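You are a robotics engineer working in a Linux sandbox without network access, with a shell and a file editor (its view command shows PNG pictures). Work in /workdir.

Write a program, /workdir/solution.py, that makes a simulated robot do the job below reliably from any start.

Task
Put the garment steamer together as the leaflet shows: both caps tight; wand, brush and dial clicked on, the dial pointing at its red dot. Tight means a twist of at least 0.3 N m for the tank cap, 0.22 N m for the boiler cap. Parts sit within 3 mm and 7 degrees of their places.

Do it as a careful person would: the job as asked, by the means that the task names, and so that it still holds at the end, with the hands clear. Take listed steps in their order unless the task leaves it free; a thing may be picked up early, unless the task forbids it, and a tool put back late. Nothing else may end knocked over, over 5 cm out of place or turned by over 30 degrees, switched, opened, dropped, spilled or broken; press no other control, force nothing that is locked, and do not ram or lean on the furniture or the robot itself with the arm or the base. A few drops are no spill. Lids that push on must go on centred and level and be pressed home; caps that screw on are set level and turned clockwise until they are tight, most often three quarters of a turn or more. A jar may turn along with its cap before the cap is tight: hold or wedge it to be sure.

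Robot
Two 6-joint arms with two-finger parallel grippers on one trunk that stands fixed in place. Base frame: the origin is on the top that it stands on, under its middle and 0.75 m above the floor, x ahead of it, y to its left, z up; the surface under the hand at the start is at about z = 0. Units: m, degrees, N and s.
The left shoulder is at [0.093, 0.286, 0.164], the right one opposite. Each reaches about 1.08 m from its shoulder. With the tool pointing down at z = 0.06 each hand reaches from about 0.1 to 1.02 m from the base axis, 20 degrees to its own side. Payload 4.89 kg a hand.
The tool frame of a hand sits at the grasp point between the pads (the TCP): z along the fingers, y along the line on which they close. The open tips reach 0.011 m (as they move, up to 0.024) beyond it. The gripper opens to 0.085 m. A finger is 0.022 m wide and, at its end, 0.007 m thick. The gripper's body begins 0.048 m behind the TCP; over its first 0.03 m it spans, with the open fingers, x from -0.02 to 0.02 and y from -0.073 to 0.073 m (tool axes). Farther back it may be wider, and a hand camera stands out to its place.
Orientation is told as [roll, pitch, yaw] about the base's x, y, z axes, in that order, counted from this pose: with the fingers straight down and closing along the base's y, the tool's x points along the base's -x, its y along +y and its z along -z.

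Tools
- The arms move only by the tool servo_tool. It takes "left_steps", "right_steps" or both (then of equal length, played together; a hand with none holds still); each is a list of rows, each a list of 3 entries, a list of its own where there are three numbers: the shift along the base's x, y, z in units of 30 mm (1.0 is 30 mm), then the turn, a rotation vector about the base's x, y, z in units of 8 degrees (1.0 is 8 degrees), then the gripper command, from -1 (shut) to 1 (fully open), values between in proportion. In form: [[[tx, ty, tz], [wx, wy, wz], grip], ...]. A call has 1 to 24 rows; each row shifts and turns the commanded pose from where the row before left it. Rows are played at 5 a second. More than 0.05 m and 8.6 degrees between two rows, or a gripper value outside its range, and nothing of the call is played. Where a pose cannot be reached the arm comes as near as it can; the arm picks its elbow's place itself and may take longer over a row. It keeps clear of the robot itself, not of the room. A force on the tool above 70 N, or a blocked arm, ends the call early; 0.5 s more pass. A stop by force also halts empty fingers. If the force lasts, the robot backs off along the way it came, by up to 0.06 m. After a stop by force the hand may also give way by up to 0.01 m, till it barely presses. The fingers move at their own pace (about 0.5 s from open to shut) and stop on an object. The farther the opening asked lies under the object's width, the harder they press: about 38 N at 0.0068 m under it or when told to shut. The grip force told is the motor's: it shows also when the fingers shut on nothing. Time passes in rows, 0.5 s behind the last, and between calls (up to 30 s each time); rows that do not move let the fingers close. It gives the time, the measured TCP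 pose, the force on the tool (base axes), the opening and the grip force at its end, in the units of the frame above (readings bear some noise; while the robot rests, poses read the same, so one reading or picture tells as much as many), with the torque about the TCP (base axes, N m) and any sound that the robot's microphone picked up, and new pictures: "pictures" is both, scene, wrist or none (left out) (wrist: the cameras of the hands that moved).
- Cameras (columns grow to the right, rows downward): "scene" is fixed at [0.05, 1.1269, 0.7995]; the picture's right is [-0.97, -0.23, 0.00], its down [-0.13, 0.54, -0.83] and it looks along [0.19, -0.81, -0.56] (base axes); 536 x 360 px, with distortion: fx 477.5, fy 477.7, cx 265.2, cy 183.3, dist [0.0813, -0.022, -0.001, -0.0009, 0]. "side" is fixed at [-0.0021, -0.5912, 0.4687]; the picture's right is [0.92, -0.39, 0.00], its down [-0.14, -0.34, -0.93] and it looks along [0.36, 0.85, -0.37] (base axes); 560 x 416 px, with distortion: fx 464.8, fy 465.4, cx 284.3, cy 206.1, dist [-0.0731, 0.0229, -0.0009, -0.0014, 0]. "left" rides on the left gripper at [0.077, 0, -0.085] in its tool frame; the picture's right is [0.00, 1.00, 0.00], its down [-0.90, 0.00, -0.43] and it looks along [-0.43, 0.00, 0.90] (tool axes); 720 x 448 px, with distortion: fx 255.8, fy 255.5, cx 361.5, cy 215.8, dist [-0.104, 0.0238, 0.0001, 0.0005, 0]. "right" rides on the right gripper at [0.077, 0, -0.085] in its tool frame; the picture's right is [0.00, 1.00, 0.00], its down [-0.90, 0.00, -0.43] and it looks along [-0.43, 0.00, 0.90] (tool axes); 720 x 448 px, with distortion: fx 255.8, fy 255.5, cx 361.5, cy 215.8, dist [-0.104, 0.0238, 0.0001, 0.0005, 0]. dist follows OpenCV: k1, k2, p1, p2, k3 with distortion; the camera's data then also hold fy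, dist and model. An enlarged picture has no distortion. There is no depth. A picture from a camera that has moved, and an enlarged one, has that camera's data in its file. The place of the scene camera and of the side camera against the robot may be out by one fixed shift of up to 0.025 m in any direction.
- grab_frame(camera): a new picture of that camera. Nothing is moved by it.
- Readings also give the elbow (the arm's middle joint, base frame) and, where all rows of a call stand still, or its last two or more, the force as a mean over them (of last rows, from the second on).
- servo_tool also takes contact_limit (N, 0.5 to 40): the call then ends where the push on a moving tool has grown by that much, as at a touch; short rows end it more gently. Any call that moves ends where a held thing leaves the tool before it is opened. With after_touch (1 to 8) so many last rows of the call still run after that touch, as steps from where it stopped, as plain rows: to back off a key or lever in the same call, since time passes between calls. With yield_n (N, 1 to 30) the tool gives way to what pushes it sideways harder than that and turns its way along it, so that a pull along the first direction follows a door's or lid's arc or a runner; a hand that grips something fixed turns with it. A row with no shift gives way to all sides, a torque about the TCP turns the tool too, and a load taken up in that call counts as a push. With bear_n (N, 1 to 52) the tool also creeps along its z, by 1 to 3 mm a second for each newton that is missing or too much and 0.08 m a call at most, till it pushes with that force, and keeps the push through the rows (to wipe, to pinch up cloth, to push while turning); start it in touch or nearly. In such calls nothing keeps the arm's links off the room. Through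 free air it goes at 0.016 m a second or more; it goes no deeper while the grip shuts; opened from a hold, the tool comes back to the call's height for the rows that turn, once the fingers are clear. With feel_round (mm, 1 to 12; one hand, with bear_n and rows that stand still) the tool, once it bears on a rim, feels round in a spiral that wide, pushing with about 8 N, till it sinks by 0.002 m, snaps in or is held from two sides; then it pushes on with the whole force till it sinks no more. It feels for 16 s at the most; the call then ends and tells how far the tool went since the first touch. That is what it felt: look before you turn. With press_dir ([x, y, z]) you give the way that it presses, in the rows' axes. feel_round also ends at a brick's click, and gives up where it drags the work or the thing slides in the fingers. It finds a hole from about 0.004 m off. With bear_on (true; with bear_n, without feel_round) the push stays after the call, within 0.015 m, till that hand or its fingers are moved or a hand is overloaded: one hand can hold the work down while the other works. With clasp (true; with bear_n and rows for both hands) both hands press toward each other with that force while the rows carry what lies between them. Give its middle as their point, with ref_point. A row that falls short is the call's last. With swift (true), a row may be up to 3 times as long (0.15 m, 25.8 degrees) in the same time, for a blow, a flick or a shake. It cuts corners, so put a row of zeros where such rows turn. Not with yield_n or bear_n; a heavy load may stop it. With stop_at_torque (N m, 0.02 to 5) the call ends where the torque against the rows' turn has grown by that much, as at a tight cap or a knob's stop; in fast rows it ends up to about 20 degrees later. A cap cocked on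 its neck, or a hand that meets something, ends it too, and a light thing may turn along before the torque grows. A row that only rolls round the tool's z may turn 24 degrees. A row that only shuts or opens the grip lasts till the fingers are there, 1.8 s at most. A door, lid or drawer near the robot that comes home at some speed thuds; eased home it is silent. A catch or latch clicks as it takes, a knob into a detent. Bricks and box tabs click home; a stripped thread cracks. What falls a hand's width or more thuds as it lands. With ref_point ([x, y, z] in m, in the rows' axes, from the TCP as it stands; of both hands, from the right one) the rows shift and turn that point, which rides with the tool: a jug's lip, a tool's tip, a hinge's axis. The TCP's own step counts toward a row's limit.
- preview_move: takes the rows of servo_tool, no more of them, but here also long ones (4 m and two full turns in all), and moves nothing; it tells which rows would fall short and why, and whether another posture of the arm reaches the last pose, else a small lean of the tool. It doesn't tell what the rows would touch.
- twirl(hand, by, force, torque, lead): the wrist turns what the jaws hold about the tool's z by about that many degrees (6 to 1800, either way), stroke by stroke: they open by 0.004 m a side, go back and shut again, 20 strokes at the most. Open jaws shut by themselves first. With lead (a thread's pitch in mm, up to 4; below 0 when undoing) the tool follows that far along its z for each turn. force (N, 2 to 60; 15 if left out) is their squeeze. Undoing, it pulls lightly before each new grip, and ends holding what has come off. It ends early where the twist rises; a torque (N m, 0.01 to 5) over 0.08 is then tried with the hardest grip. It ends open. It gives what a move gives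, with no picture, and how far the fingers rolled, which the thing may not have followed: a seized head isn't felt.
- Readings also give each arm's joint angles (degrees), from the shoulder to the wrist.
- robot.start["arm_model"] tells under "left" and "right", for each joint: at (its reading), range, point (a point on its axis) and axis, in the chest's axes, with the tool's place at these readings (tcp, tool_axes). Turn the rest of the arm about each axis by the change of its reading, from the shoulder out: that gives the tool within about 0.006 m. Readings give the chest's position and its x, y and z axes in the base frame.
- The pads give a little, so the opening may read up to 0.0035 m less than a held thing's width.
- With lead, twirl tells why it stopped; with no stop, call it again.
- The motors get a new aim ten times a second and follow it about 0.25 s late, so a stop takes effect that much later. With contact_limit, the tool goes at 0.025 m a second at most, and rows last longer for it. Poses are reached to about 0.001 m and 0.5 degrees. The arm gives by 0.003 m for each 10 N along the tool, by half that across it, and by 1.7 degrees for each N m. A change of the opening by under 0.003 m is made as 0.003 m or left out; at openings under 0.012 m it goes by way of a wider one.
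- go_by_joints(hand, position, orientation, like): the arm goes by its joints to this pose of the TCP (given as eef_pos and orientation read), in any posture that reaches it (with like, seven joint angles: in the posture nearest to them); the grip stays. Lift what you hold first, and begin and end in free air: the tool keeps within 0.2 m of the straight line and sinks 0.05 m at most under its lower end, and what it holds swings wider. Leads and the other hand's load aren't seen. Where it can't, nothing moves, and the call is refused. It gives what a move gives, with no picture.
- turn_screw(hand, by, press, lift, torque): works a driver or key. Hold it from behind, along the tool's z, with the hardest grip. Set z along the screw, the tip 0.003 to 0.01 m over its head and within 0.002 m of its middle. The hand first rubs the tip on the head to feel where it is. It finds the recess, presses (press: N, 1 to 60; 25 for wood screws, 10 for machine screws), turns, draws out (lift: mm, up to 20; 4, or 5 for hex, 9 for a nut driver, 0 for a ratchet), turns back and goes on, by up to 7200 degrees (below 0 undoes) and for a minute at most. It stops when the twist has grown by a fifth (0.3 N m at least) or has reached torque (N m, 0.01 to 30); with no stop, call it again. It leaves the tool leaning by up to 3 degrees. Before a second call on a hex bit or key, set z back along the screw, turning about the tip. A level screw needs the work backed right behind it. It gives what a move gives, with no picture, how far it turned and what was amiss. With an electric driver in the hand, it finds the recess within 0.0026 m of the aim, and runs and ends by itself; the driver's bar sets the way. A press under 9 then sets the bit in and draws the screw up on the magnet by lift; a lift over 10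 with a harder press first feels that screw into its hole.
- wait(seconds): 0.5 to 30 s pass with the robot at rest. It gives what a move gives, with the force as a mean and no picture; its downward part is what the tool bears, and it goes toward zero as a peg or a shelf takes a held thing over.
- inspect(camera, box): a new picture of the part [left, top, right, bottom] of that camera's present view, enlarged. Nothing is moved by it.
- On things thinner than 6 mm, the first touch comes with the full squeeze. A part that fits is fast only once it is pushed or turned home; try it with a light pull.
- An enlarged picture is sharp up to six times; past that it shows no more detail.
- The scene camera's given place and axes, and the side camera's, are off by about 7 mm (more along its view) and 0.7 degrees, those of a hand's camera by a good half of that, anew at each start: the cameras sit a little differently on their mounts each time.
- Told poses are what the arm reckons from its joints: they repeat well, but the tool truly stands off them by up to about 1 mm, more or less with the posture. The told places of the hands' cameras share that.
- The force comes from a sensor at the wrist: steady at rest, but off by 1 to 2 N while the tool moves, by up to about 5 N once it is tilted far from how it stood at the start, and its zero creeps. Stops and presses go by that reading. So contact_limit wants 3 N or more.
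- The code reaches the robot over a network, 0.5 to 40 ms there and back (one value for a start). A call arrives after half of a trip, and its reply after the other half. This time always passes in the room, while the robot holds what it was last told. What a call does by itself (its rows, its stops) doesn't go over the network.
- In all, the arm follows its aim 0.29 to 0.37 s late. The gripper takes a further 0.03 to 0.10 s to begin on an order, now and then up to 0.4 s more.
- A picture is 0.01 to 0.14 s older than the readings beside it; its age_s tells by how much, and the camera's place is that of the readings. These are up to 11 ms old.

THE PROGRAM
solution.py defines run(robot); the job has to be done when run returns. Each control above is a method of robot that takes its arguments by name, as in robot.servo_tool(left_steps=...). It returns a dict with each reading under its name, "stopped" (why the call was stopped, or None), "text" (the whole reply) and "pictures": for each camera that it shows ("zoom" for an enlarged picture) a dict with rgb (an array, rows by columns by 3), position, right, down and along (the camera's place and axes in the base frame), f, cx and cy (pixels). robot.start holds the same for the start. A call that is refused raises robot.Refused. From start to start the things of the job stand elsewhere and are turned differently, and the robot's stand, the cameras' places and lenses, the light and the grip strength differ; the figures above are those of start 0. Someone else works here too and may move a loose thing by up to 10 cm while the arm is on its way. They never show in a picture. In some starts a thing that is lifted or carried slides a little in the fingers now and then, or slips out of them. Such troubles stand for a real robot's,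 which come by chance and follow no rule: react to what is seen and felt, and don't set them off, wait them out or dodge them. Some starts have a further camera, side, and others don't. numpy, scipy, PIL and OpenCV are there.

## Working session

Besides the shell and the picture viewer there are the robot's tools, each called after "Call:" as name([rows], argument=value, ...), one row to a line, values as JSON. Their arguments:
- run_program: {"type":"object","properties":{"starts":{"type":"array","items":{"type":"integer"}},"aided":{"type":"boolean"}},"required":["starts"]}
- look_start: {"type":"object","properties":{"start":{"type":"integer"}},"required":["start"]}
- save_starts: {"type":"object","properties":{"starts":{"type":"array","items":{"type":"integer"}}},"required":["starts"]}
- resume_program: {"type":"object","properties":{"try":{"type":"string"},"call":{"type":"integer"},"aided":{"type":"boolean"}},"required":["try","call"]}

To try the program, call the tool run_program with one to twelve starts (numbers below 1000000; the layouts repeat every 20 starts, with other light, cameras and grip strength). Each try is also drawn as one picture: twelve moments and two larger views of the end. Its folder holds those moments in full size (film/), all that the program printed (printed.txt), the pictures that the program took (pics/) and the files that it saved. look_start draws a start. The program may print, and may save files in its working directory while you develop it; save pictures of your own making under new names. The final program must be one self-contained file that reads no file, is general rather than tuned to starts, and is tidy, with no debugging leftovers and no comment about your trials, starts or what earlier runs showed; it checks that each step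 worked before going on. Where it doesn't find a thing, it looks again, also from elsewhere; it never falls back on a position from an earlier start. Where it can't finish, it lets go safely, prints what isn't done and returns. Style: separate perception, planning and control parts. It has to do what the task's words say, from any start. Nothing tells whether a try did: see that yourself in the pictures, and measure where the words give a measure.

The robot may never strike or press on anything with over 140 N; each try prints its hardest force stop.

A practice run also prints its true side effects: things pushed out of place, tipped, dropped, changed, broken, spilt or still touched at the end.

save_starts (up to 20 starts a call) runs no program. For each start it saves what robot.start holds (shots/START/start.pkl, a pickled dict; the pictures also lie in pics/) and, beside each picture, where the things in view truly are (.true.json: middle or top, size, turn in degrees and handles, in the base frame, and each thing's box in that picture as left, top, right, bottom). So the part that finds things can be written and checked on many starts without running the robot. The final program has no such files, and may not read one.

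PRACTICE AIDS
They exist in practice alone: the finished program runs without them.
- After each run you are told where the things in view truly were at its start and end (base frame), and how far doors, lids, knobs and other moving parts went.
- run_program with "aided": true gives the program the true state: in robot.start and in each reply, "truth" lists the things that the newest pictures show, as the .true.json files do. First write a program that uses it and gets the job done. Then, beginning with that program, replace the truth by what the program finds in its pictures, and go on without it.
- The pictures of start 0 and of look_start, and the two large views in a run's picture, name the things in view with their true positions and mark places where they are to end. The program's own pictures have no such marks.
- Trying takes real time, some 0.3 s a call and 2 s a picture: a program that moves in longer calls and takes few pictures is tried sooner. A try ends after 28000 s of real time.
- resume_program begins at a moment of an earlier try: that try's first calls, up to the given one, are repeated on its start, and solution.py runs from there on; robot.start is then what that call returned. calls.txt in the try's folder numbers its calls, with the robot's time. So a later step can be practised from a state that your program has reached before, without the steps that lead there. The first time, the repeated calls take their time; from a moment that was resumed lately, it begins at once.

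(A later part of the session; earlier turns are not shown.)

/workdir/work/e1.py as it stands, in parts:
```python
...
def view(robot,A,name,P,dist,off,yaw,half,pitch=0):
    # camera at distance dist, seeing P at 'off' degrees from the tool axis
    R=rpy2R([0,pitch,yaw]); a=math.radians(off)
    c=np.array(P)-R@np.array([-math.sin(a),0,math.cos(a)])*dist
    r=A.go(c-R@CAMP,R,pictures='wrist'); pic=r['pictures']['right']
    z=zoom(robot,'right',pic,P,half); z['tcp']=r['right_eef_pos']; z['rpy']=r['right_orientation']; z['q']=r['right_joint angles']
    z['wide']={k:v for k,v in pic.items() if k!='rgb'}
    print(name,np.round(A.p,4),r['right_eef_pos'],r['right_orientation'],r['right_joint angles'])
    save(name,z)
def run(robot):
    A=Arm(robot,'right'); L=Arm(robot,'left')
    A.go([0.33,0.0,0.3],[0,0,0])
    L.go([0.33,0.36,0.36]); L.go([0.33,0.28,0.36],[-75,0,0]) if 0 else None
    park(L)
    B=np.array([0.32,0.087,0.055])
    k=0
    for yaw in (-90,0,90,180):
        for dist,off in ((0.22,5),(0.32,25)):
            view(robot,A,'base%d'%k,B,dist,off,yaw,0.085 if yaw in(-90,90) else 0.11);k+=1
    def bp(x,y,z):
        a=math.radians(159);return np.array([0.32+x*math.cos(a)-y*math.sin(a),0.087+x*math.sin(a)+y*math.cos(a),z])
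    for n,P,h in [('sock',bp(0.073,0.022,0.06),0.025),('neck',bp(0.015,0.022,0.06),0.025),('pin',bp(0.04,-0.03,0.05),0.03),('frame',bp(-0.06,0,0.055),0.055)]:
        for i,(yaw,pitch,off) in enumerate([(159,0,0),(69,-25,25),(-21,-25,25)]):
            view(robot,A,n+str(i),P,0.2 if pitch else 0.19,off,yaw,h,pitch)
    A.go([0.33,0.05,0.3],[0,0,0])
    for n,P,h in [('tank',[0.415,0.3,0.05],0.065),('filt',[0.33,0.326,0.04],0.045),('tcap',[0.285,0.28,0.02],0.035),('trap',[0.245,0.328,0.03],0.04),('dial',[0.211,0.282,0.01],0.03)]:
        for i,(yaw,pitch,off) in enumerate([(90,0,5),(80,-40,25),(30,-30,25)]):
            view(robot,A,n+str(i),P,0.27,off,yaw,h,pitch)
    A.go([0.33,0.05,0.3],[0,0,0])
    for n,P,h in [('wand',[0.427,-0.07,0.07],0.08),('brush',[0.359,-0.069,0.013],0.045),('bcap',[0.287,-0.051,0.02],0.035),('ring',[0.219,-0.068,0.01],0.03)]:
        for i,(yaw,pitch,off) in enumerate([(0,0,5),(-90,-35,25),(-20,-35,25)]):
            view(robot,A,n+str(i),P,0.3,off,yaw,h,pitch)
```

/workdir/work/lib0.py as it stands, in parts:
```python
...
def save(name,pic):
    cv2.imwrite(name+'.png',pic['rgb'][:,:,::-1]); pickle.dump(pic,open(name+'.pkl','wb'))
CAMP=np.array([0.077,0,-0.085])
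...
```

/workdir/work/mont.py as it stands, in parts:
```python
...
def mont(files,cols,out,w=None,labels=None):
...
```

View /workdir/runs/004_start0/film.png

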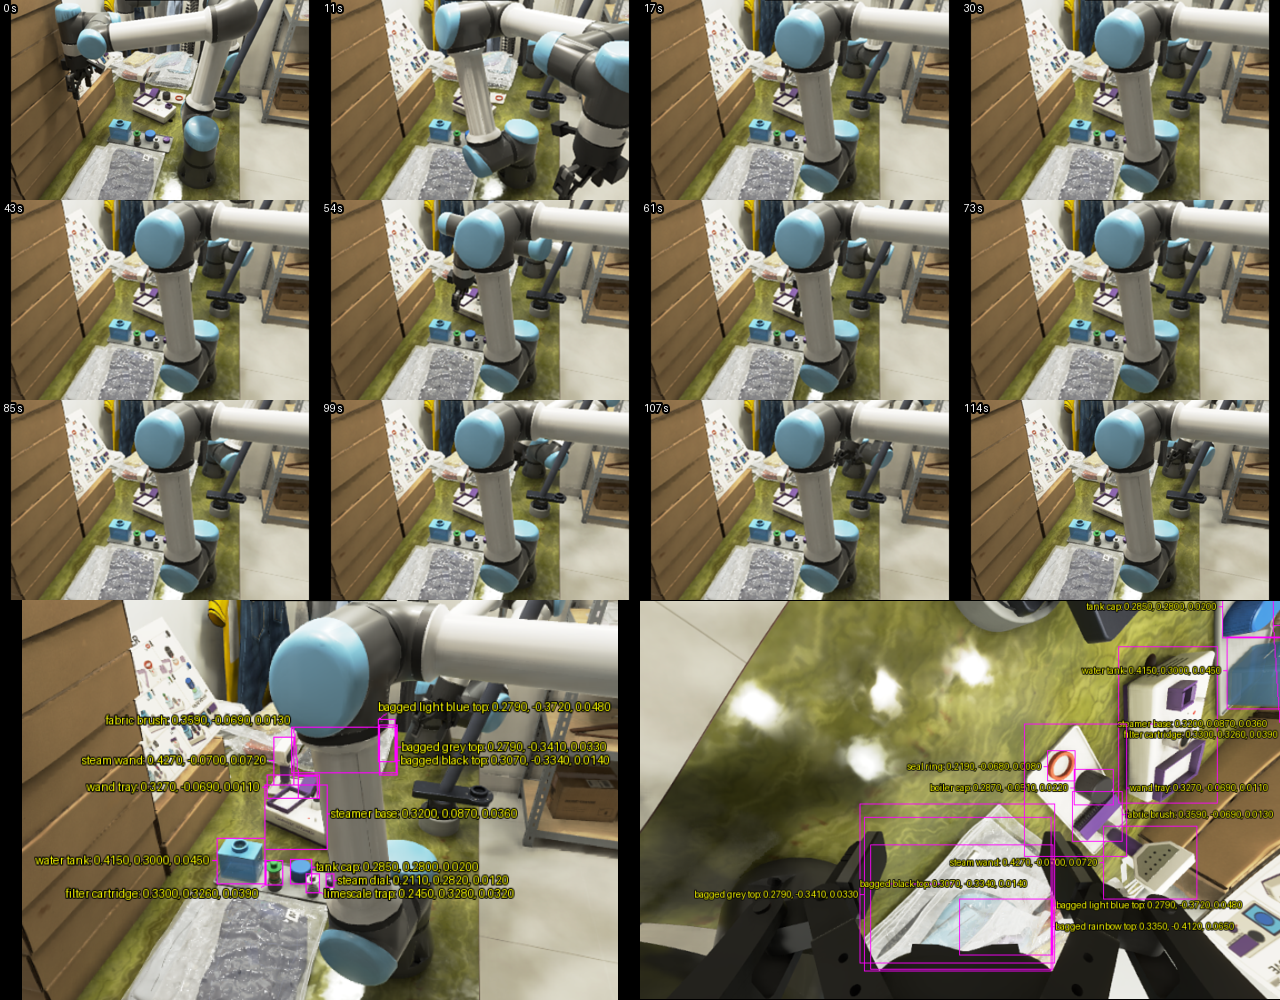

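```bash
cd /workdir; cat > work/lib1.py <<'E'
import numpy as np, cv2, pickle, math
from scipy.spatial.transform import Rotation as Rot
R0=np.diag([-1.,1.,-1.])
def rpy2R(o): return Rot.from_euler('xyz',o,degrees=True).as_matrix()@R0
class Arm:
    def __init__(s,robot,side):
        s.r=robot;s.side=side;s.last=robot.start
        s.p=np.array(robot.start[side+'_eef_pos']);s.o=np.array(robot.start[side+'_orientation']);s.g=1.0
    def meas(s): return np.array(s.last[s.side+'_eef_pos'])
    def go(s,p=None,o=None,g=None,step=0.04,astep=8,still=0,fromcmd=False,**kw):
        p=s.p if p is None else np.array(p,float)
        o=s.o if o is None else np.array(o,float)
        g=s.g if g is None else g
        p0=s.p if fromcmd else s.meas(); Rp=rpy2R(s.o) if fromcmd else rpy2R(s.last[s.side+'_orientation'])
        n=max(1,math.ceil(np.linalg.norm(p-p0)/step),math.ceil(np.linalg.norm(o-s.o)/astep))
        rows=[]
        for i in range(n):
            R=rpy2R(s.o+(o-s.o)*(i+1)/n)
            rows.append([list((p-p0)/n/0.03),list(Rot.from_matrix(R@Rp.T).as_rotvec(degrees=True)/8),g]);Rp=R
        rows+=[[[0,0,0],[0,0,0],g]]*still
        pics=kw.pop('pictures','none')
        s.p,s.o,s.g=p,o,g
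        for i in range(0,len(rows),24):
            s.last=s.r.servo_tool(**{s.side+'_steps':rows[i:i+24]},pictures=pics if i+24>=len(rows) else 'none',**kw)
            if s.last['stopped']: print('STOP',s.last['stopped']); s.p=s.meas(); return s.last
        return s.last
    def raw(s,d=(0,0,0),w=(0,0,0),n=1,g=None,**kw):
        if g is not None: s.g=g
        s.last=s.r.servo_tool(**{s.side+'_steps':[[list(np.array(d)/0.03/n),list(np.array(w)/8/n),s.g]]*n},**kw)
        return s.last
    def show(s,t=''):
        r=s.last;k=s.side
        print(t,'t',r['t'],r[k+'_eef_pos'],r[k+'_orientation'],'F',r[k+'_ft_force'],'T',r[k+'_wrist_torque'],'gap',r[k+'_finger_gap'],r[k+'_gripper_force'],r['stopped'] or '')
E
sed -n '/^def save/,$p' work/lib0.py >> work/lib1.py
python3 - <<'E'
s=open('/workdir/work/e1.py').read()
s=s.replace("r=A.go(c-R@CAMP,R,pictures='wrist')","r=A.go(c-R@CAMP,[0,pitch,yaw],still=2,pictures='wrist')")
s=s.replace("    L.go([0.33,0.36,0.36]); L.go([0.33,0.28,0.36],[-75,0,0]) if 0 else None\n","")
s=s.replace("    B=np.array([0.32,0.087,0.055])","""    for i in range(3): A.raw(); A.show('zero')
    for i in range(5): A.raw((0.0003,0,0)); A.show('x+.3')
    for i in range(5): A.raw((-0.0003,0,0)); A.show('x-.3')
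    for i in range(2):
        A.raw((0,0.12,0),n=3); A.show('y+120'); A.raw(); A.show('zero'); A.raw((0,-0.12,0),n=3); A.show('y-120'); A.raw(); A.show('zero')
    A.raw(w=(0,0,80),n=10); A.show('yaw80'); A.raw(); A.show('zero');A.raw(w=(0,0,-80),n=10); A.show('yaw-80'); A.raw(); A.show('zero')
    B=np.array([0.32,0.087,0.055])""")
s=s.replace("[(90,0,5),(80,-40,25),(30,-30,25)]","[(90,0,15),(80,-40,25),(30,-30,25)]")
open('/workdir/work/e1.py','w').write(s)
E
cat work/lib1.py work/e1.py > solution.py
```

```text
(no output)
```

Call:
run_program(starts=[0])

```text
start 0: the program crashed; ended at 148 s after 108 calls; force stops 0; side effects: none; picture: runs/005_start0/film.png
truly, at the start (base frame, m): steamer base middle [0.32, 0.087, 0.036], turned 159.0 degrees; limescale trap middle [0.245, 0.328, 0.032], turned -90.0 degrees; seal ring middle [0.219, -0.068, 0.008], turned -91.0 degrees; water tank middle [0.415, 0.3, 0.045], turned -90.0 degrees; filter cartridge middle [0.33, 0.326, 0.039], turned -90.0 degrees; boiler cap middle [0.287, -0.051, 0.022], turned 80.0 degrees; steam dial middle [0.211, 0.282, 0.012], turned -140.0 degrees; tank cap middle [0.285, 0.28, 0.02], turned -90.0 degrees; steam wand middle [0.427, -0.07, 0.072], turned -91.0 degrees; fabric brush middle [0.359, -0.069, 0.013], turned -91.0 degrees; front flap middle [0.57, 0.533, 0.295], turned to 0.0 degrees (shut 0.0, open 90.0); front flap middle [0.575, 0.523, 0.379], turned to 0.0 degrees (shut 0.0, open 90.0); front flap middle [0.572, 0.537, 0.211], turned to 0.0 degrees (shut 0.0, open 90.0); front flap middle [0.569, 0.506, 0.462], turned to 0.0 degrees (shut 0.0, open 90.0); front flap middle [0.578, 0.54, 0.127], turned to 0.0 degrees (shut 0.0, open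 90.0); steamer leaflet middle [0.69, 0.108, 0.3], turned -90.0 degrees
truly, at the end (base frame, m): steamer base middle [0.32, 0.087, 0.036], turned 159.0 degrees; limescale trap middle [0.245, 0.328, 0.032], turned -90.0 degrees; seal ring middle [0.219, -0.068, 0.008], turned -91.0 degrees; water tank middle [0.415, 0.3, 0.045], turned -90.0 degrees; filter cartridge middle [0.33, 0.326, 0.039], turned -90.0 degrees; boiler cap middle [0.287, -0.051, 0.022], turned 80.0 degrees; steam dial middle [0.211, 0.282, 0.012], turned -140.0 degrees; tank cap middle [0.285, 0.28, 0.02], turned -90.0 degrees; steam wand middle [0.427, -0.07, 0.072], turned -91.0 degrees; fabric brush middle [0.359, -0.069, 0.013], turned -91.0 degrees; tank tray middle [0.325, 0.3, 0.012], turned -90.0 degrees; wand tray middle [0.327, -0.069, 0.011], turned -91.0 degrees; bagged navy top middle [0.317, 0.527, 0.032], turned -88.0 degrees; bagged checked shirt middle [0.372, 0.541, 0.013], turned -89.0 degrees; front flap middle [0.579, 0.165, 0.127], turned to 0.0 degrees (shut 0.0, open 90.0); front flap middle [0.573, 0.166, 0.043], turned to 0.0 degrees (shut 0.0, open 90.0)
truly, parts that move: front flap turns from 0 (shut) to 90 (open) degrees: 0 at the start, 0 to 0 on the way, 0 at the end; front flap turns from 0 (shut) to 90 (open) degrees: 0 at the start, 0 to 0 on the way, 0 at the end; front flap turns from 0 (shut) to 90 (open) degrees: 0 at the start, 0 to 0 on the way, 0 at the end; front flap turns from 0 (shut) to 90 (open) degrees: 0 at the start, 0 to 0 on the way, 0 at the end; front flap turns from 0 (shut) to 90 (open) degrees: 0 at the start, 0 to 0 on the way, 0 at the end; front flap turns from 0 (shut) to 90 (open) degrees: 0 at the start, 0 to 0 on the way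, 0 at the end; front flap turns from 0 (shut) to 90 (open) degrees: 0 at the start, 0 to 0 on the way, 0 at the end; front flap turns from 0 (shut) to 90 (open) degrees: 0 at the start, 0 to 0 on the way, 0 at the end
]
tank1 [0.3922 0.1709 0.1485] [0.3921, 0.1708, 0.1488] [-0.2, -39.6, 80.4] [40.7, 21.6, 0.0, 113.4, 167.6, 66.2, -32.6]
tank2 [0.318  0.244  0.1698] [0.3178, 0.245, 0.17] [0.0, -30.2, 29.7] [63.5, 26.2, 0.0, 96.1, 148.1, 106.2, 30.0]
filt0 [0.33   0.3331 0.2158] [0.3306, 0.3326, 0.2152] [0.0, -0.2, 90.0] [60.5, 44.1, 0.0, 47.7, 92.0, 89.9, -29.5]
filt1 [0.3072 0.1969 0.1385] [0.3074, 0.1973, 0.1385] [0.4, -39.7, 79.7] [49.4, 21.4, 0.0, 117.0, 173.9, 70.8, -24.2]
filt2 [0.233  0.27   0.1598] [0.2336, 0.27, 0.16] [-0.5, -30.3, 30.5] [71.7, 27.6, 0.0, 95.0, 146.1, 109.8, 37.1]
tcap0 [0.285  0.2871 0.1958] [0.2846, 0.2868, 0.196] [0.1, 0.1, 89.8] [62.0, 35.2, 0.0, 65.6, 100.6, 90.0, -27.9]
tcap1 [0.2622 0.1509 0.1185] [0.2628, 0.1518, 0.1187] [0.0, -39.7, 80.0] [50.1, 17.8, 0.0, 127.5, 181.1, 71.4, -23.8]
tcap2 [0.188  0.224  0.1398] [0.1875, 0.2237, 0.1395] [-0.1, -30.2, 30.1] [74.6, 23.3, 0.0, 105.1, 150.9, 110.7, 40.3]
trap0 [0.245  0.3351 0.2058] [0.2451, 0.3351, 0.2062] [0.2, 0.2, 89.7] [66.3, 40.6, 0.0, 54.9, 95.2, 89.9, -23.4]
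trap1 [0.2222 0.1989 0.1285] [0.2223, 0.1992, 0.128] [-0.5, -40.1, 80.4] [57.9, 20.4, 0.0, 122.0, 180.4, 76.1, -17.6]
trap2 [0.148  0.272  0.1498] [0.1479, 0.272, 0.1499] [0.2, -30.2, 29.8] [79.3, 27.6, 0.0, 96.1, 144.5, 112.3, 45.2]
dial0 [0.211  0.2891 0.1858] [0.2113, 0.2888, 0.1858] [0.1, 0.2, 89.9] [67.3, 33.1, 0.0, 70.5, 103.4, 89.9, -22.6]
dial1 [0.1882 0.1529 0.1085] [0.1881, 0.1533, 0.1081] [-0.1, -40.2, 80.0] [58.4, 18.0, 0.0, 131.3, 187.4, 76.4, -16.8]
dial2 [0.114  0.226  0.1298] [0.1375, 0.2031, 0.1232] [0.0, -32.8, 45.6] [76.9, 21.0, 0.0, 115.0, 164.9, 106.4, 27.0]
Traceback (most recent call last):
  File "solution.py", line 96, in run
    A.go([0.33,0.05,0.3],[0,0,0])
    ~~~~^^^^^^^^^^^^^^^^^^^^^^^^^
  File "solution.py", line 24, in go
    s.last=s.r.servo_tool(**{s.side+'_steps':rows[i:i+24]},pictures=pics if i+24>=len(rows) else 'none',**kw)
           ~~~~~~~~~~~~~~^^^^^^^^^^^^^^^^^^^^^^^^^^^^^^^^^^^^^^^^^^^^^^^^^^^^^^^^^^^^^^^^^^^^^^^^^^^^^^^^^^^^
Refused: row 1 steps farther than a row can; nothing moved
```

```bash
cd /workdir; cat runs/005_start0/printed.txt | sed -n 20,72p
```

```text
chest axes: [[1.0, 0.0001, 0.0], [-0.0001, 1.0, 0.0], [0.0, 0.0, 1.0]]
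zero t 13.0 [0.3303, -0.0003, 0.2997] [0.0, 0.0, 0.0] F [0.3, 0.0, 0.2] T [0.0, 0.03, 0.01] gap 0.0851 0.1 
zero t 13.8 [0.3302, -0.0003, 0.2997] [0.0, 0.0, 0.0] F [0.3, 0.0, 0.1] T [0.02, 0.03, 0.0] gap 0.0851 0.1 
zero t 14.6 [0.3303, -0.0003, 0.2997] [0.0, 0.0, 0.0] F [0.3, 0.0, 0.0] T [0.01, 0.02, 0.01] gap 0.0851 0.0 
x+.3 t 15.4 [0.3302, -0.0003, 0.2997] [0.0, 0.0, 0.0] F [0.1, 0.0, 0.1] T [-0.01, 0.0, 0.0] gap 0.0851 0.1 
x+.3 t 16.2 [0.3302, -0.0003, 0.2997] [0.0, 0.0, 0.0] F [0.1, 0.0, 0.0] T [0.0, 0.01, 0.0] gap 0.0851 0.0 
x+.3 t 17.0 [0.3313, 0.0001, 0.2998] [0.0, 0.0, 0.0] F [0.2, 0.3, 0.2] T [-0.03, 0.02, 0.0] gap 0.0851 0.1 
x+.3 t 17.8 [0.3312, 0.0001, 0.2998] [0.0, 0.0, 0.0] F [0.1, 0.3, 0.2] T [-0.05, 0.01, 0.01] gap 0.0851 0.0 
x+.3 t 18.6 [0.3312, 0.0001, 0.2998] [0.0, 0.0, 0.0] F [0.0, 0.3, 0.0] T [-0.04, 0.0, 0.0] gap 0.0851 0.0 
x-.3 t 19.4 [0.3312, 0.0001, 0.2998] [0.0, 0.0, 0.0] F [0.2, 0.2, 0.2] T [-0.04, 0.01, 0.0] gap 0.0851 0.1 
x-.3 t 20.2 [0.3312, 0.0001, 0.2998] [0.0, 0.0, 0.0] F [0.0, 0.2, 0.5] T [-0.02, 0.01, 0.0] gap 0.0851 0.1 
x-.3 t 21.0 [0.3312, 0.0001, 0.2998] [0.0, 0.0, 0.0] F [0.0, 0.1, 0.1] T [-0.03, -0.01, -0.01] gap 0.0851 0.0 
x-.3 t 21.8 [0.3302, -0.0003, 0.2997] [0.0, 0.0, 0.0] F [0.2, 0.4, 0.7] T [-0.04, 0.01, 0.0] gap 0.0851 0.0 
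x-.3 t 22.6 [0.3302, -0.0003, 0.2998] [0.0, 0.0, 0.0] F [0.2, 0.2, 0.6] T [-0.01, 0.02, -0.01] gap 0.0851 0.1 
y+120 t 23.8 [0.3299, 0.1203, 0.2994] [-0.3, 0.0, 0.0] F [0.0, 0.2, 0.1] T [-0.02, -0.04, 0.0] gap 0.0851 0.0 
zero t 24.6 [0.3299, 0.1203, 0.2998] [0.0, 0.0, 0.0] F [-0.1, 0.4, 0.2] T [-0.06, -0.03, -0.02] gap 0.0851 0.1 
y-120 t 25.8 [0.3305, -0.0003, 0.3003] [0.3, 0.0, 0.0] F [-0.5, 0.2, 0.3] T [-0.05, -0.1, 0.0] gap 0.0851 0.1 
zero t 26.6 [0.3305, 0.0002, 0.3003] [0.0, 0.0, 0.0] F [-0.6, 0.7, -0.1] T [-0.1, -0.11, 0.02] gap 0.0851 0.0 
y+120 t 28.6 [0.3303, 0.1193, 0.3008] [0.0, 0.0, 0.0] F [0.2, 0.1, 0.5] T [-0.02, 0.0, 0.0] gap 0.0851 0.0 
zero t 30.2 [0.33, 0.12, 0.2998] [0.0, 0.0, 0.0] F [-0.1, -0.1, 0.6] T [0.02, -0.02, 0.01] gap 0.0851 0.1 
y-120 t 31.6 [0.3303, 0.0004, 0.3006] [0.1, 0.0, -0.1] F [0.5, 0.4, 0.0] T [-0.06, 0.05, 0.01] gap 0.0851 0.1 
zero t 32.4 [0.3302, 0.0004, 0.3005] [0.0, 0.0, 0.0] F [0.6, 0.5, 0.1] T [-0.08, 0.07, 0.0] gap 0.0851 0.0 
yaw80 t 35.0 [0.3301, 0.0005, 0.3003] [0.1, 0.0, 79.9] F [0.0, 0.2, 0.1] T [-0.02, 0.0, 0.02] gap 0.0851 0.0 
zero t 35.8 [0.3301, 0.0005, 0.3003] [0.1, 0.0, 79.9] F [0.1, 0.4, -0.1] T [-0.05, 0.02, 0.03] gap 0.0851 0.0 
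yaw-80 t 38.4 [0.33, 0.0006, 0.3] [0.0, 0.0, 0.0] F [-0.2, 0.1, -0.6] T [-0.03, -0.04, 0.02] gap 0.0851 0.1 
zero t 39.2 [0.33, 0.0006, 0.3] [0.0, 0.0, 0.1] F [-0.3, 0.1, -0.4] T [-0.03, -0.06, 0.02] gap 0.0851 0.1 
base0 [0.32   0.0292 0.1892] [0.3204, 0.0284, 0.1894] [-0.1, 0.1, -90.1] [44.8, 5.5, 0.0, 107.8, 113.3, 89.9, 134.9]
base1 [0.32   0.1452 0.26  ] [0.3202, 0.1459, 0.2608] [0.0, 0.0, -90.1] [52.9, 16.7, 0.0, 83.3, 100.0, 90.0, 143.0]
base2 [0.3778 0.087  0.1892] [0.3776, 0.0871, 0.1886] [0.2, 0.2, 0.1] [44.9, 16.0, 0.0, 95.2, 111.3, 89.7, 44.8]
base3 [0.2618 0.087  0.26  ] [0.2617, 0.087, 0.2605] [-0.1, -0.4, 0.1] [54.3, 6.2, 0.0, 96.2, 102.6, 90.4, 54.2]
base4 [0.32   0.1448 0.1892] [0.3209, 0.1442, 0.189] [0.3, 0.0, 90.0] [52.7, 19.1, 0.0, 90.9, 109.9, 89.8, -37.4]
base5 [0.32   0.0288 0.26  ] [0.3196, 0.0288, 0.2606] [-0.2, -0.1, 90.0] [45.0, 2.4, 0.0, 100.3, 103.0, 90.1, -45.0]
base6 [0.2622 0.087  0.1892] [0.262, 0.0876, 0.1888] [-0.2, 0.3, 179.8] [54.1, 9.1, 0.0, 103.9, 113.3, 90.1, -125.7]
base7 [0.3782 0.087  0.26  ] [0.3782, 0.0868, 0.2598] [-0.1, -0.2, 179.8] [44.8, 13.4, 0.0, 87.6, 101.0, 89.8, -135.0]
sock0 [0.1721 0.1202 0.165 ] [0.1722, 0.1202, 0.1656] [0.3, 0.1, 159.1] [64.3, 11.5, 0.0, 104.6, 115.8, 90.1, -94.9]
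sock1 [0.2269 0.0483 0.1441] [0.2272, 0.0487, 0.1441] [-0.1, -24.9, 69.1] [50.9, -1.0, 0.0, 133.7, 156.6, 82.5, -16.6]
sock2 [0.1996 0.1096 0.1441] [0.1994, 0.1094, 0.1434] [0.2, -25.2, -20.9] [72.0, 16.2, 0.0, 105.8, 120.9, 115.2, 93.1]
neck0 [0.2262 0.0994 0.165 ] [0.2273, 0.1006, 0.164] [-0.5, 0.1, 159.2] [58.0, 10.6, 0.0, 106.2, 117.3, 90.0, -101.2]
neck1 [0.2811 0.0275 0.1441] [0.2815, 0.0269, 0.1439] [0.2, -24.8, 68.9] [42.5, -1.1, 0.0, 133.3, 154.7, 79.0, -24.3]
neck2 [0.2538 0.0889 0.1441] [0.2538, 0.0897, 0.144] [0.0, -25.5, -21.1] [66.0, 15.1, 0.0, 108.0, 124.5, 115.4, 86.8]
pin0 [0.2215 0.1569 0.155 ] [0.2213, 0.1565, 0.1554] [0.2, 0.3, 159.2] [61.6, 18.0, 0.0, 97.7, 115.6, 90.3, -97.6]
pin1 [0.2764 0.085  0.1341] [0.277, 0.0849, 0.1341] [-0.3, -25.1, 69.3] [48.9, 7.2, 0.0, 126.9, 157.9, 81.8, -18.6]
pin2 [0.2491 0.1464 0.1341] [0.2492, 0.146, 0.1334] [0.3, -25.0, -21.5] [68.5, 22.2, 0.0, 99.4, 121.9, 115.0, 89.9]
frame0 [0.3041 0.0931 0.16  ] [0.3044, 0.0929, 0.1611] [0.0, 0.2, 159.2] [51.0, 13.7, 0.0, 102.6, 116.4, 90.2, -108.2]
frame1 [0.359  0.0212 0.1391] [0.3584, 0.0212, 0.14] [0.2, -25.2, 69.0] [34.7, 4.0, 0.0, 128.5, 153.6, 75.9, -31.7]
frame2 [0.3317 0.0825 0.1391] [0.3324, 0.0822, 0.1385] [0.0, -24.9, -21.0] [58.1, 17.4, 0.0, 106.8, 129.2, 114.4, 78.0]
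tank0 [0.415  0.3071 0.2258] [0.4157, 0.3079, 0.2255] [0.0, -0.2, 90.0] [54.4, 46.1, 0.0, 42.6, 88.8, 89.9, -35.6]
tank1 [0.3922 0.1709 0.1485] [0.3921, 0.1708, 0.1488] [-0.2, -39.6, 80.4] [40.7, 21.6, 0.0, 113.4, 167.6, 66.2, -32.6]
tank2 [0.318  0.244  0.1698] [0.3178, 0.245, 0.17] [0.0, -30.2, 29.7] [63.5, 26.2, 0.0, 96.1, 148.1, 106.2, 30.0]
filt0 [0.33   0.3331 0.2158] [0.3306, 0.3326, 0.2152] [0.0, -0.2, 90.0] [60.5, 44.1, 0.0, 47.7, 92.0, 89.9, -29.5]
filt1 [0.3072 0.1969 0.1385] [0.3074, 0.1973, 0.1385] [0.4, -39.7, 79.7] [49.4, 21.4, 0.0, 117.0, 173.9, 70.8, -24.2]
filt2 [0.233  0.27   0.1598] [0.2336, 0.27, 0.16] [-0.5, -30.3, 30.5] [71.7, 27.6, 0.0, 95.0, 146.1, 109.8, 37.1]
tcap0 [0.285  0.2871 0.1958] [0.2846, 0.2868, 0.196] [0.1, 0.1, 89.8] [62.0, 35.2, 0.0, 65.6, 100.6, 90.0, -27.9]
```

```bash
cd /workdir; cd runs/005_start0; python3 - <<'E'
import sys; sys.path.insert(0,'../../work')
import cv2,mont
mont.mont([n+'%d.png'%k for n in ['sock','neck','pin','frame'] for k in range(3)],3,'../../work/m.png',660)
mont.mont([n+'%d.png'%k for n in ['tank','filt','trap','dial'] for k in range(3)],3,'../../work/m2.png',660)
E
```

```text
(no output)
```

View /workdir/work/m.png

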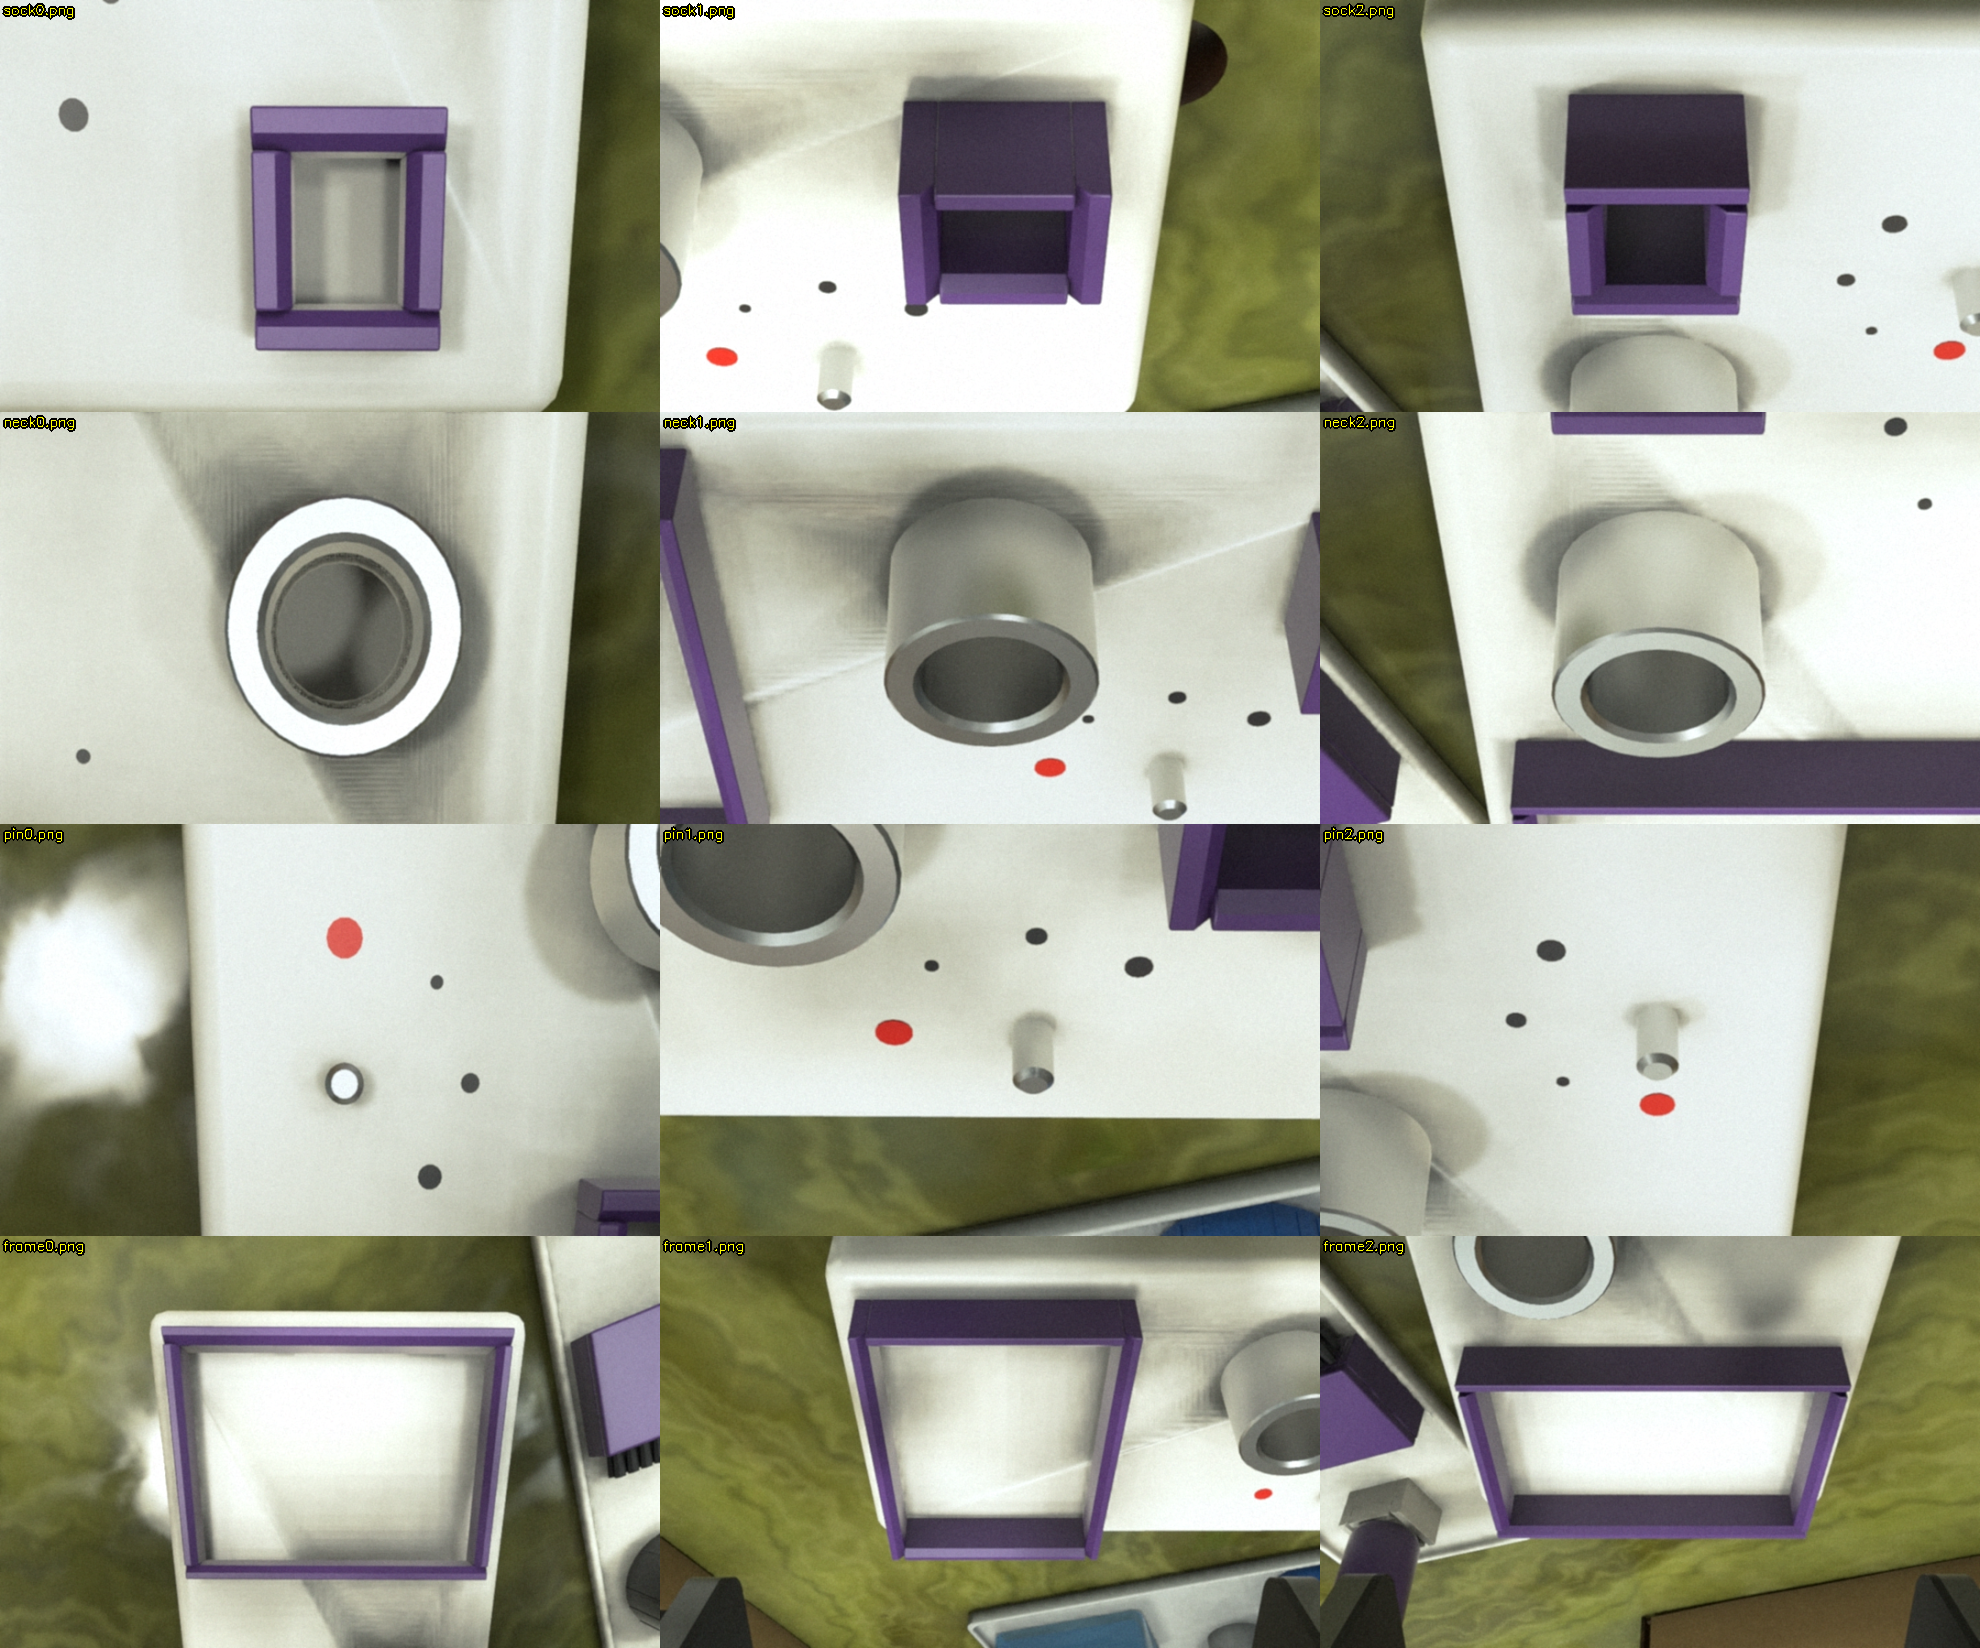

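View /workdir/work/m2.png

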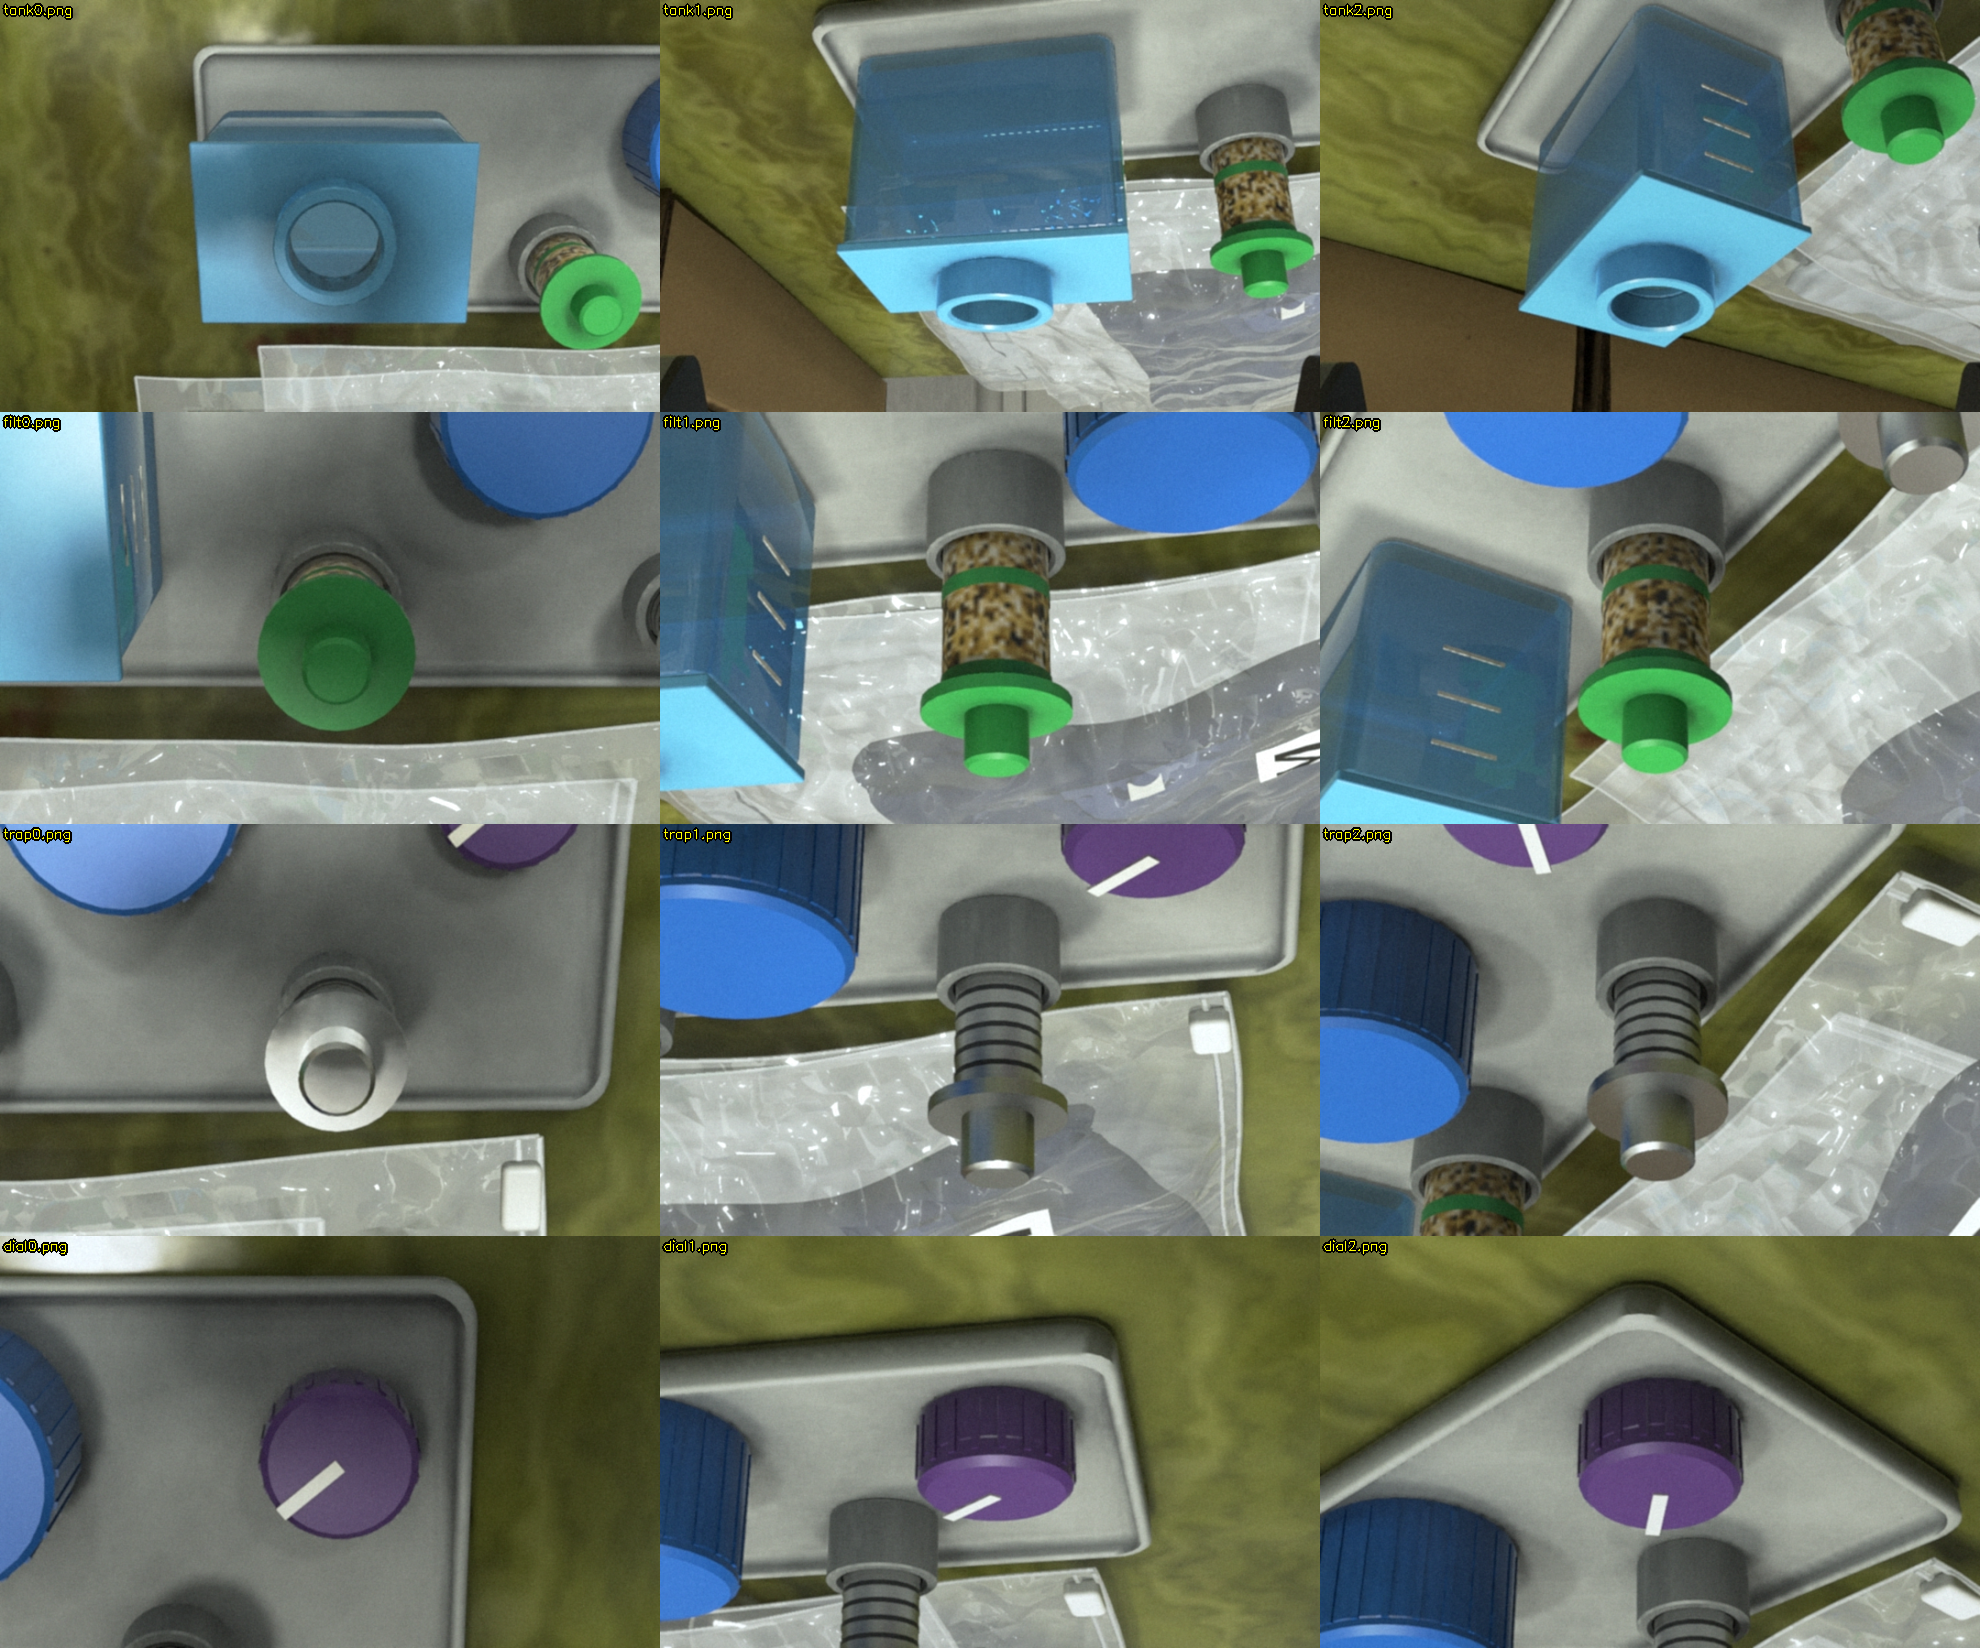

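```bash
cd /workdir; cat > work/cal0.py <<'E'
import sys,pickle,glob,numpy as np,cv2
from scipy.optimize import least_squares
from scipy.spatial.transform import Rotation as Rot
D='runs/005_start0/'
V={}
for f in sorted(glob.glob(D+'*.pkl')):
    V[f.split('/')[-1][:-4]]=pickle.load(open(f,'rb'))
def cam(v,m):
    R=np.c_[v['right'],v['down'],v['along']]; u,_,vt=np.linalg.svd(R);R=u@vt
    return v['position']+R@m[:3], R@Rot.from_rotvec(m[3:6]).as_matrix()
def proj(v,m,P):
    c,R=cam(v,m);q=(np.atleast_2d(P)-c)@R
    return q[:,:2]/q[:,2:]*[v['f'],v.get('fy',v['f'])]+[v['cx'],v['cy']]
def bp(x,y,z):
    a=np.radians(159);return np.array([0.32+x*np.cos(a)-y*np.sin(a),0.087+x*np.sin(a)+y*np.cos(a),z])
def blobs(v):
    g=v['rgb'][:,:,1].astype(np.float32);g=cv2.GaussianBlur(g,(0,0),1)
    bg=cv2.morphologyEx(g,cv2.MORPH_CLOSE,np.ones((55,55),np.uint8))
    m=(g<0.72*bg)&(bg>120)
    n,l,st,c=cv2.connectedComponentsWithStats(m.astype(np.uint8))
    return [(c[i],st[i,4]) for i in range(1,n) if 8<st[i,4]<2500 and st[i,4]>0.62*st[i,2]*st[i,3] and 0.5<st[i,2]/st[i,3]<2 and min(st[i,0],st[i,1])>0]
if __name__=='__main__':
    v=V['base0'];print({k:x for k,x in v.items() if k!='rgb'})
    P=np.array([bp(0.04+0.02*np.cos(a),-0.03+0.02*np.sin(a),0.05) for a in np.radians([180,135,90,45])])
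    m=np.zeros(6)
    for tol in (0.012,0.003,0.002):
        obs=[]
        for n,v in V.items():
            if n[:-1] not in('base','pin','neck','sock'):continue
            B=blobs(v)
            if not B: continue
            C=np.array([b[0] for b in B]);uv=proj(v,m,P);s=v['f']/np.dot(P[0]-v['position'],v['along'])
            if tol>0.01:
                best=max(((np.sum(np.linalg.norm((uv+c-u)[:,None]-C,axis=2).min(1)<0.002*s),tuple(c-u)) for c in C for u in uv if np.linalg.norm(c-u)<tol*s),default=(0,0))
                if best[0]<4: continue
                uv=uv+best[1]
            for k in range(4):
                d=np.linalg.norm(C-uv[k],axis=1)
                if d.min()<0.002*s: obs.append((n,k,C[d.argmin()],s))
        def res(x): return np.concatenate([(proj(V[n],x[:6],x[6:].reshape(4,3)[k])[0]-c)/s*1000 for n,k,c,s in obs])
        r=least_squares(res,np.r_[m,P.ravel()],loss='soft_l1',f_scale=0.2,x_scale=1e-3);m=r.x[:6];P=r.x[6:].reshape(4,3)
        print(len(obs),np.std(r.fun),m[:3]*1000,np.degrees(m[3:]))
    a=np.radians(159);Rb=np.array([[np.cos(a),-np.sin(a),0],[np.sin(a),np.cos(a),0],[0,0,1]])
    print(np.round((P-[0.32,0.087,0])@Rb*1000,2))
    for (n,k,c,s),e in zip(obs,r.fun.reshape(-1,2)):
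        if k in(0,3):print(n,k,e.round(2))
    np.save('work/m0.npy',m)
E
python3 work/cal0.py
```

```text
{'position': array([0.3202, 0.1055, 0.2742]), 'right': array([ 1.    , -0.0012, -0.0015]), 'down': array([-3.000e-04, -9.026e-01,  4.305e-01]), 'along': array([-0.0019, -0.4305, -0.9026]), 'f': 493.5, 'cx': 361.8, 'cy': 429.0, 'age_s': 0.124, 'tcp': [0.3204, 0.0284, 0.1894], 'rpy': [-0.1, 0.1, -90.1], 'q': [44.8, 5.5, 0.0, 107.8, 113.3, 89.9, 134.9], 'wide': {'position': array([0.3202, 0.1055, 0.2742]), 'right': array([ 1.    , -0.0012, -0.0015]), 'down': array([-3.000e-04, -9.026e-01,  4.305e-01]), 'along': array([-0.0019, -0.4305, -0.9026]), 'f': 255.8, 'cx': 361.5, 'cy': 215.8, 'fy': 255.5, 'dist': array([-1.04e-01,  2.38e-02,  1.00e-04,  5.00e-04,  0.00e+00]), 'model': 'radial', 'age_s': 0.114}}
36 0.21048564353532567 [-1.95115207 -0.43026063 -1.18384121] [0.21590495 0.20789616 0.16533475]
54 0.19421712969409233 [-2.02026879  0.3854821  -1.81881945] [0.31550441 0.22363865 0.20745453]
54 0.19390159275599442 [-2.02050532  0.3852397  -1.8182719 ] [0.3155086  0.22367149 0.20749892]
[[ 24.09 -29.28  50.08]
 [ 30.17 -14.79  50.19]
 [ 44.58  -8.86  50.13]
 [ 59.09 -14.88  50.07]]
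base0 0 [0.05 0.2 ]
base0 3 [-0.06  0.14]
base1 0 [ 0.14 -0.37]
base1 3 [ 0.12 -0.29]
base2 0 [0.11 0.03]
base2 3 [-0.01  0.04]
base3 0 [-0.03 -0.27]
base3 3 [ 0.01 -0.22]
base4 0 [0.   0.09]
base4 3 [0.07 0.09]
base5 0 [-0.16  0.19]
base5 3 [-0.16  0.08]
base6 0 [0.13 0.07]
base6 3 [0.23 0.2 ]
base7 0 [-0.03  0.18]
base7 3 [-0.07  0.04]
neck1 0 [ 0.02 -0.02]
neck1 3 [ 0.08 -0.11]
pin0 0 [ 0.03 -0.32]
pin0 3 [ 0.03 -0.3 ]
pin1 0 [-0.02  0.1 ]
pin1 3 [0.02 0.02]
pin2 0 [-0.24 -0.09]
pin2 3 [-0.15  0.05]
sock0 3 [-0.18 -0.02]
sock1 0 [-0.04  0.31]
sock1 3 [-0.25  1.07]
sock2 0 [-0.15 -0.42]
sock2 3 [-0.05 -0.33]
```

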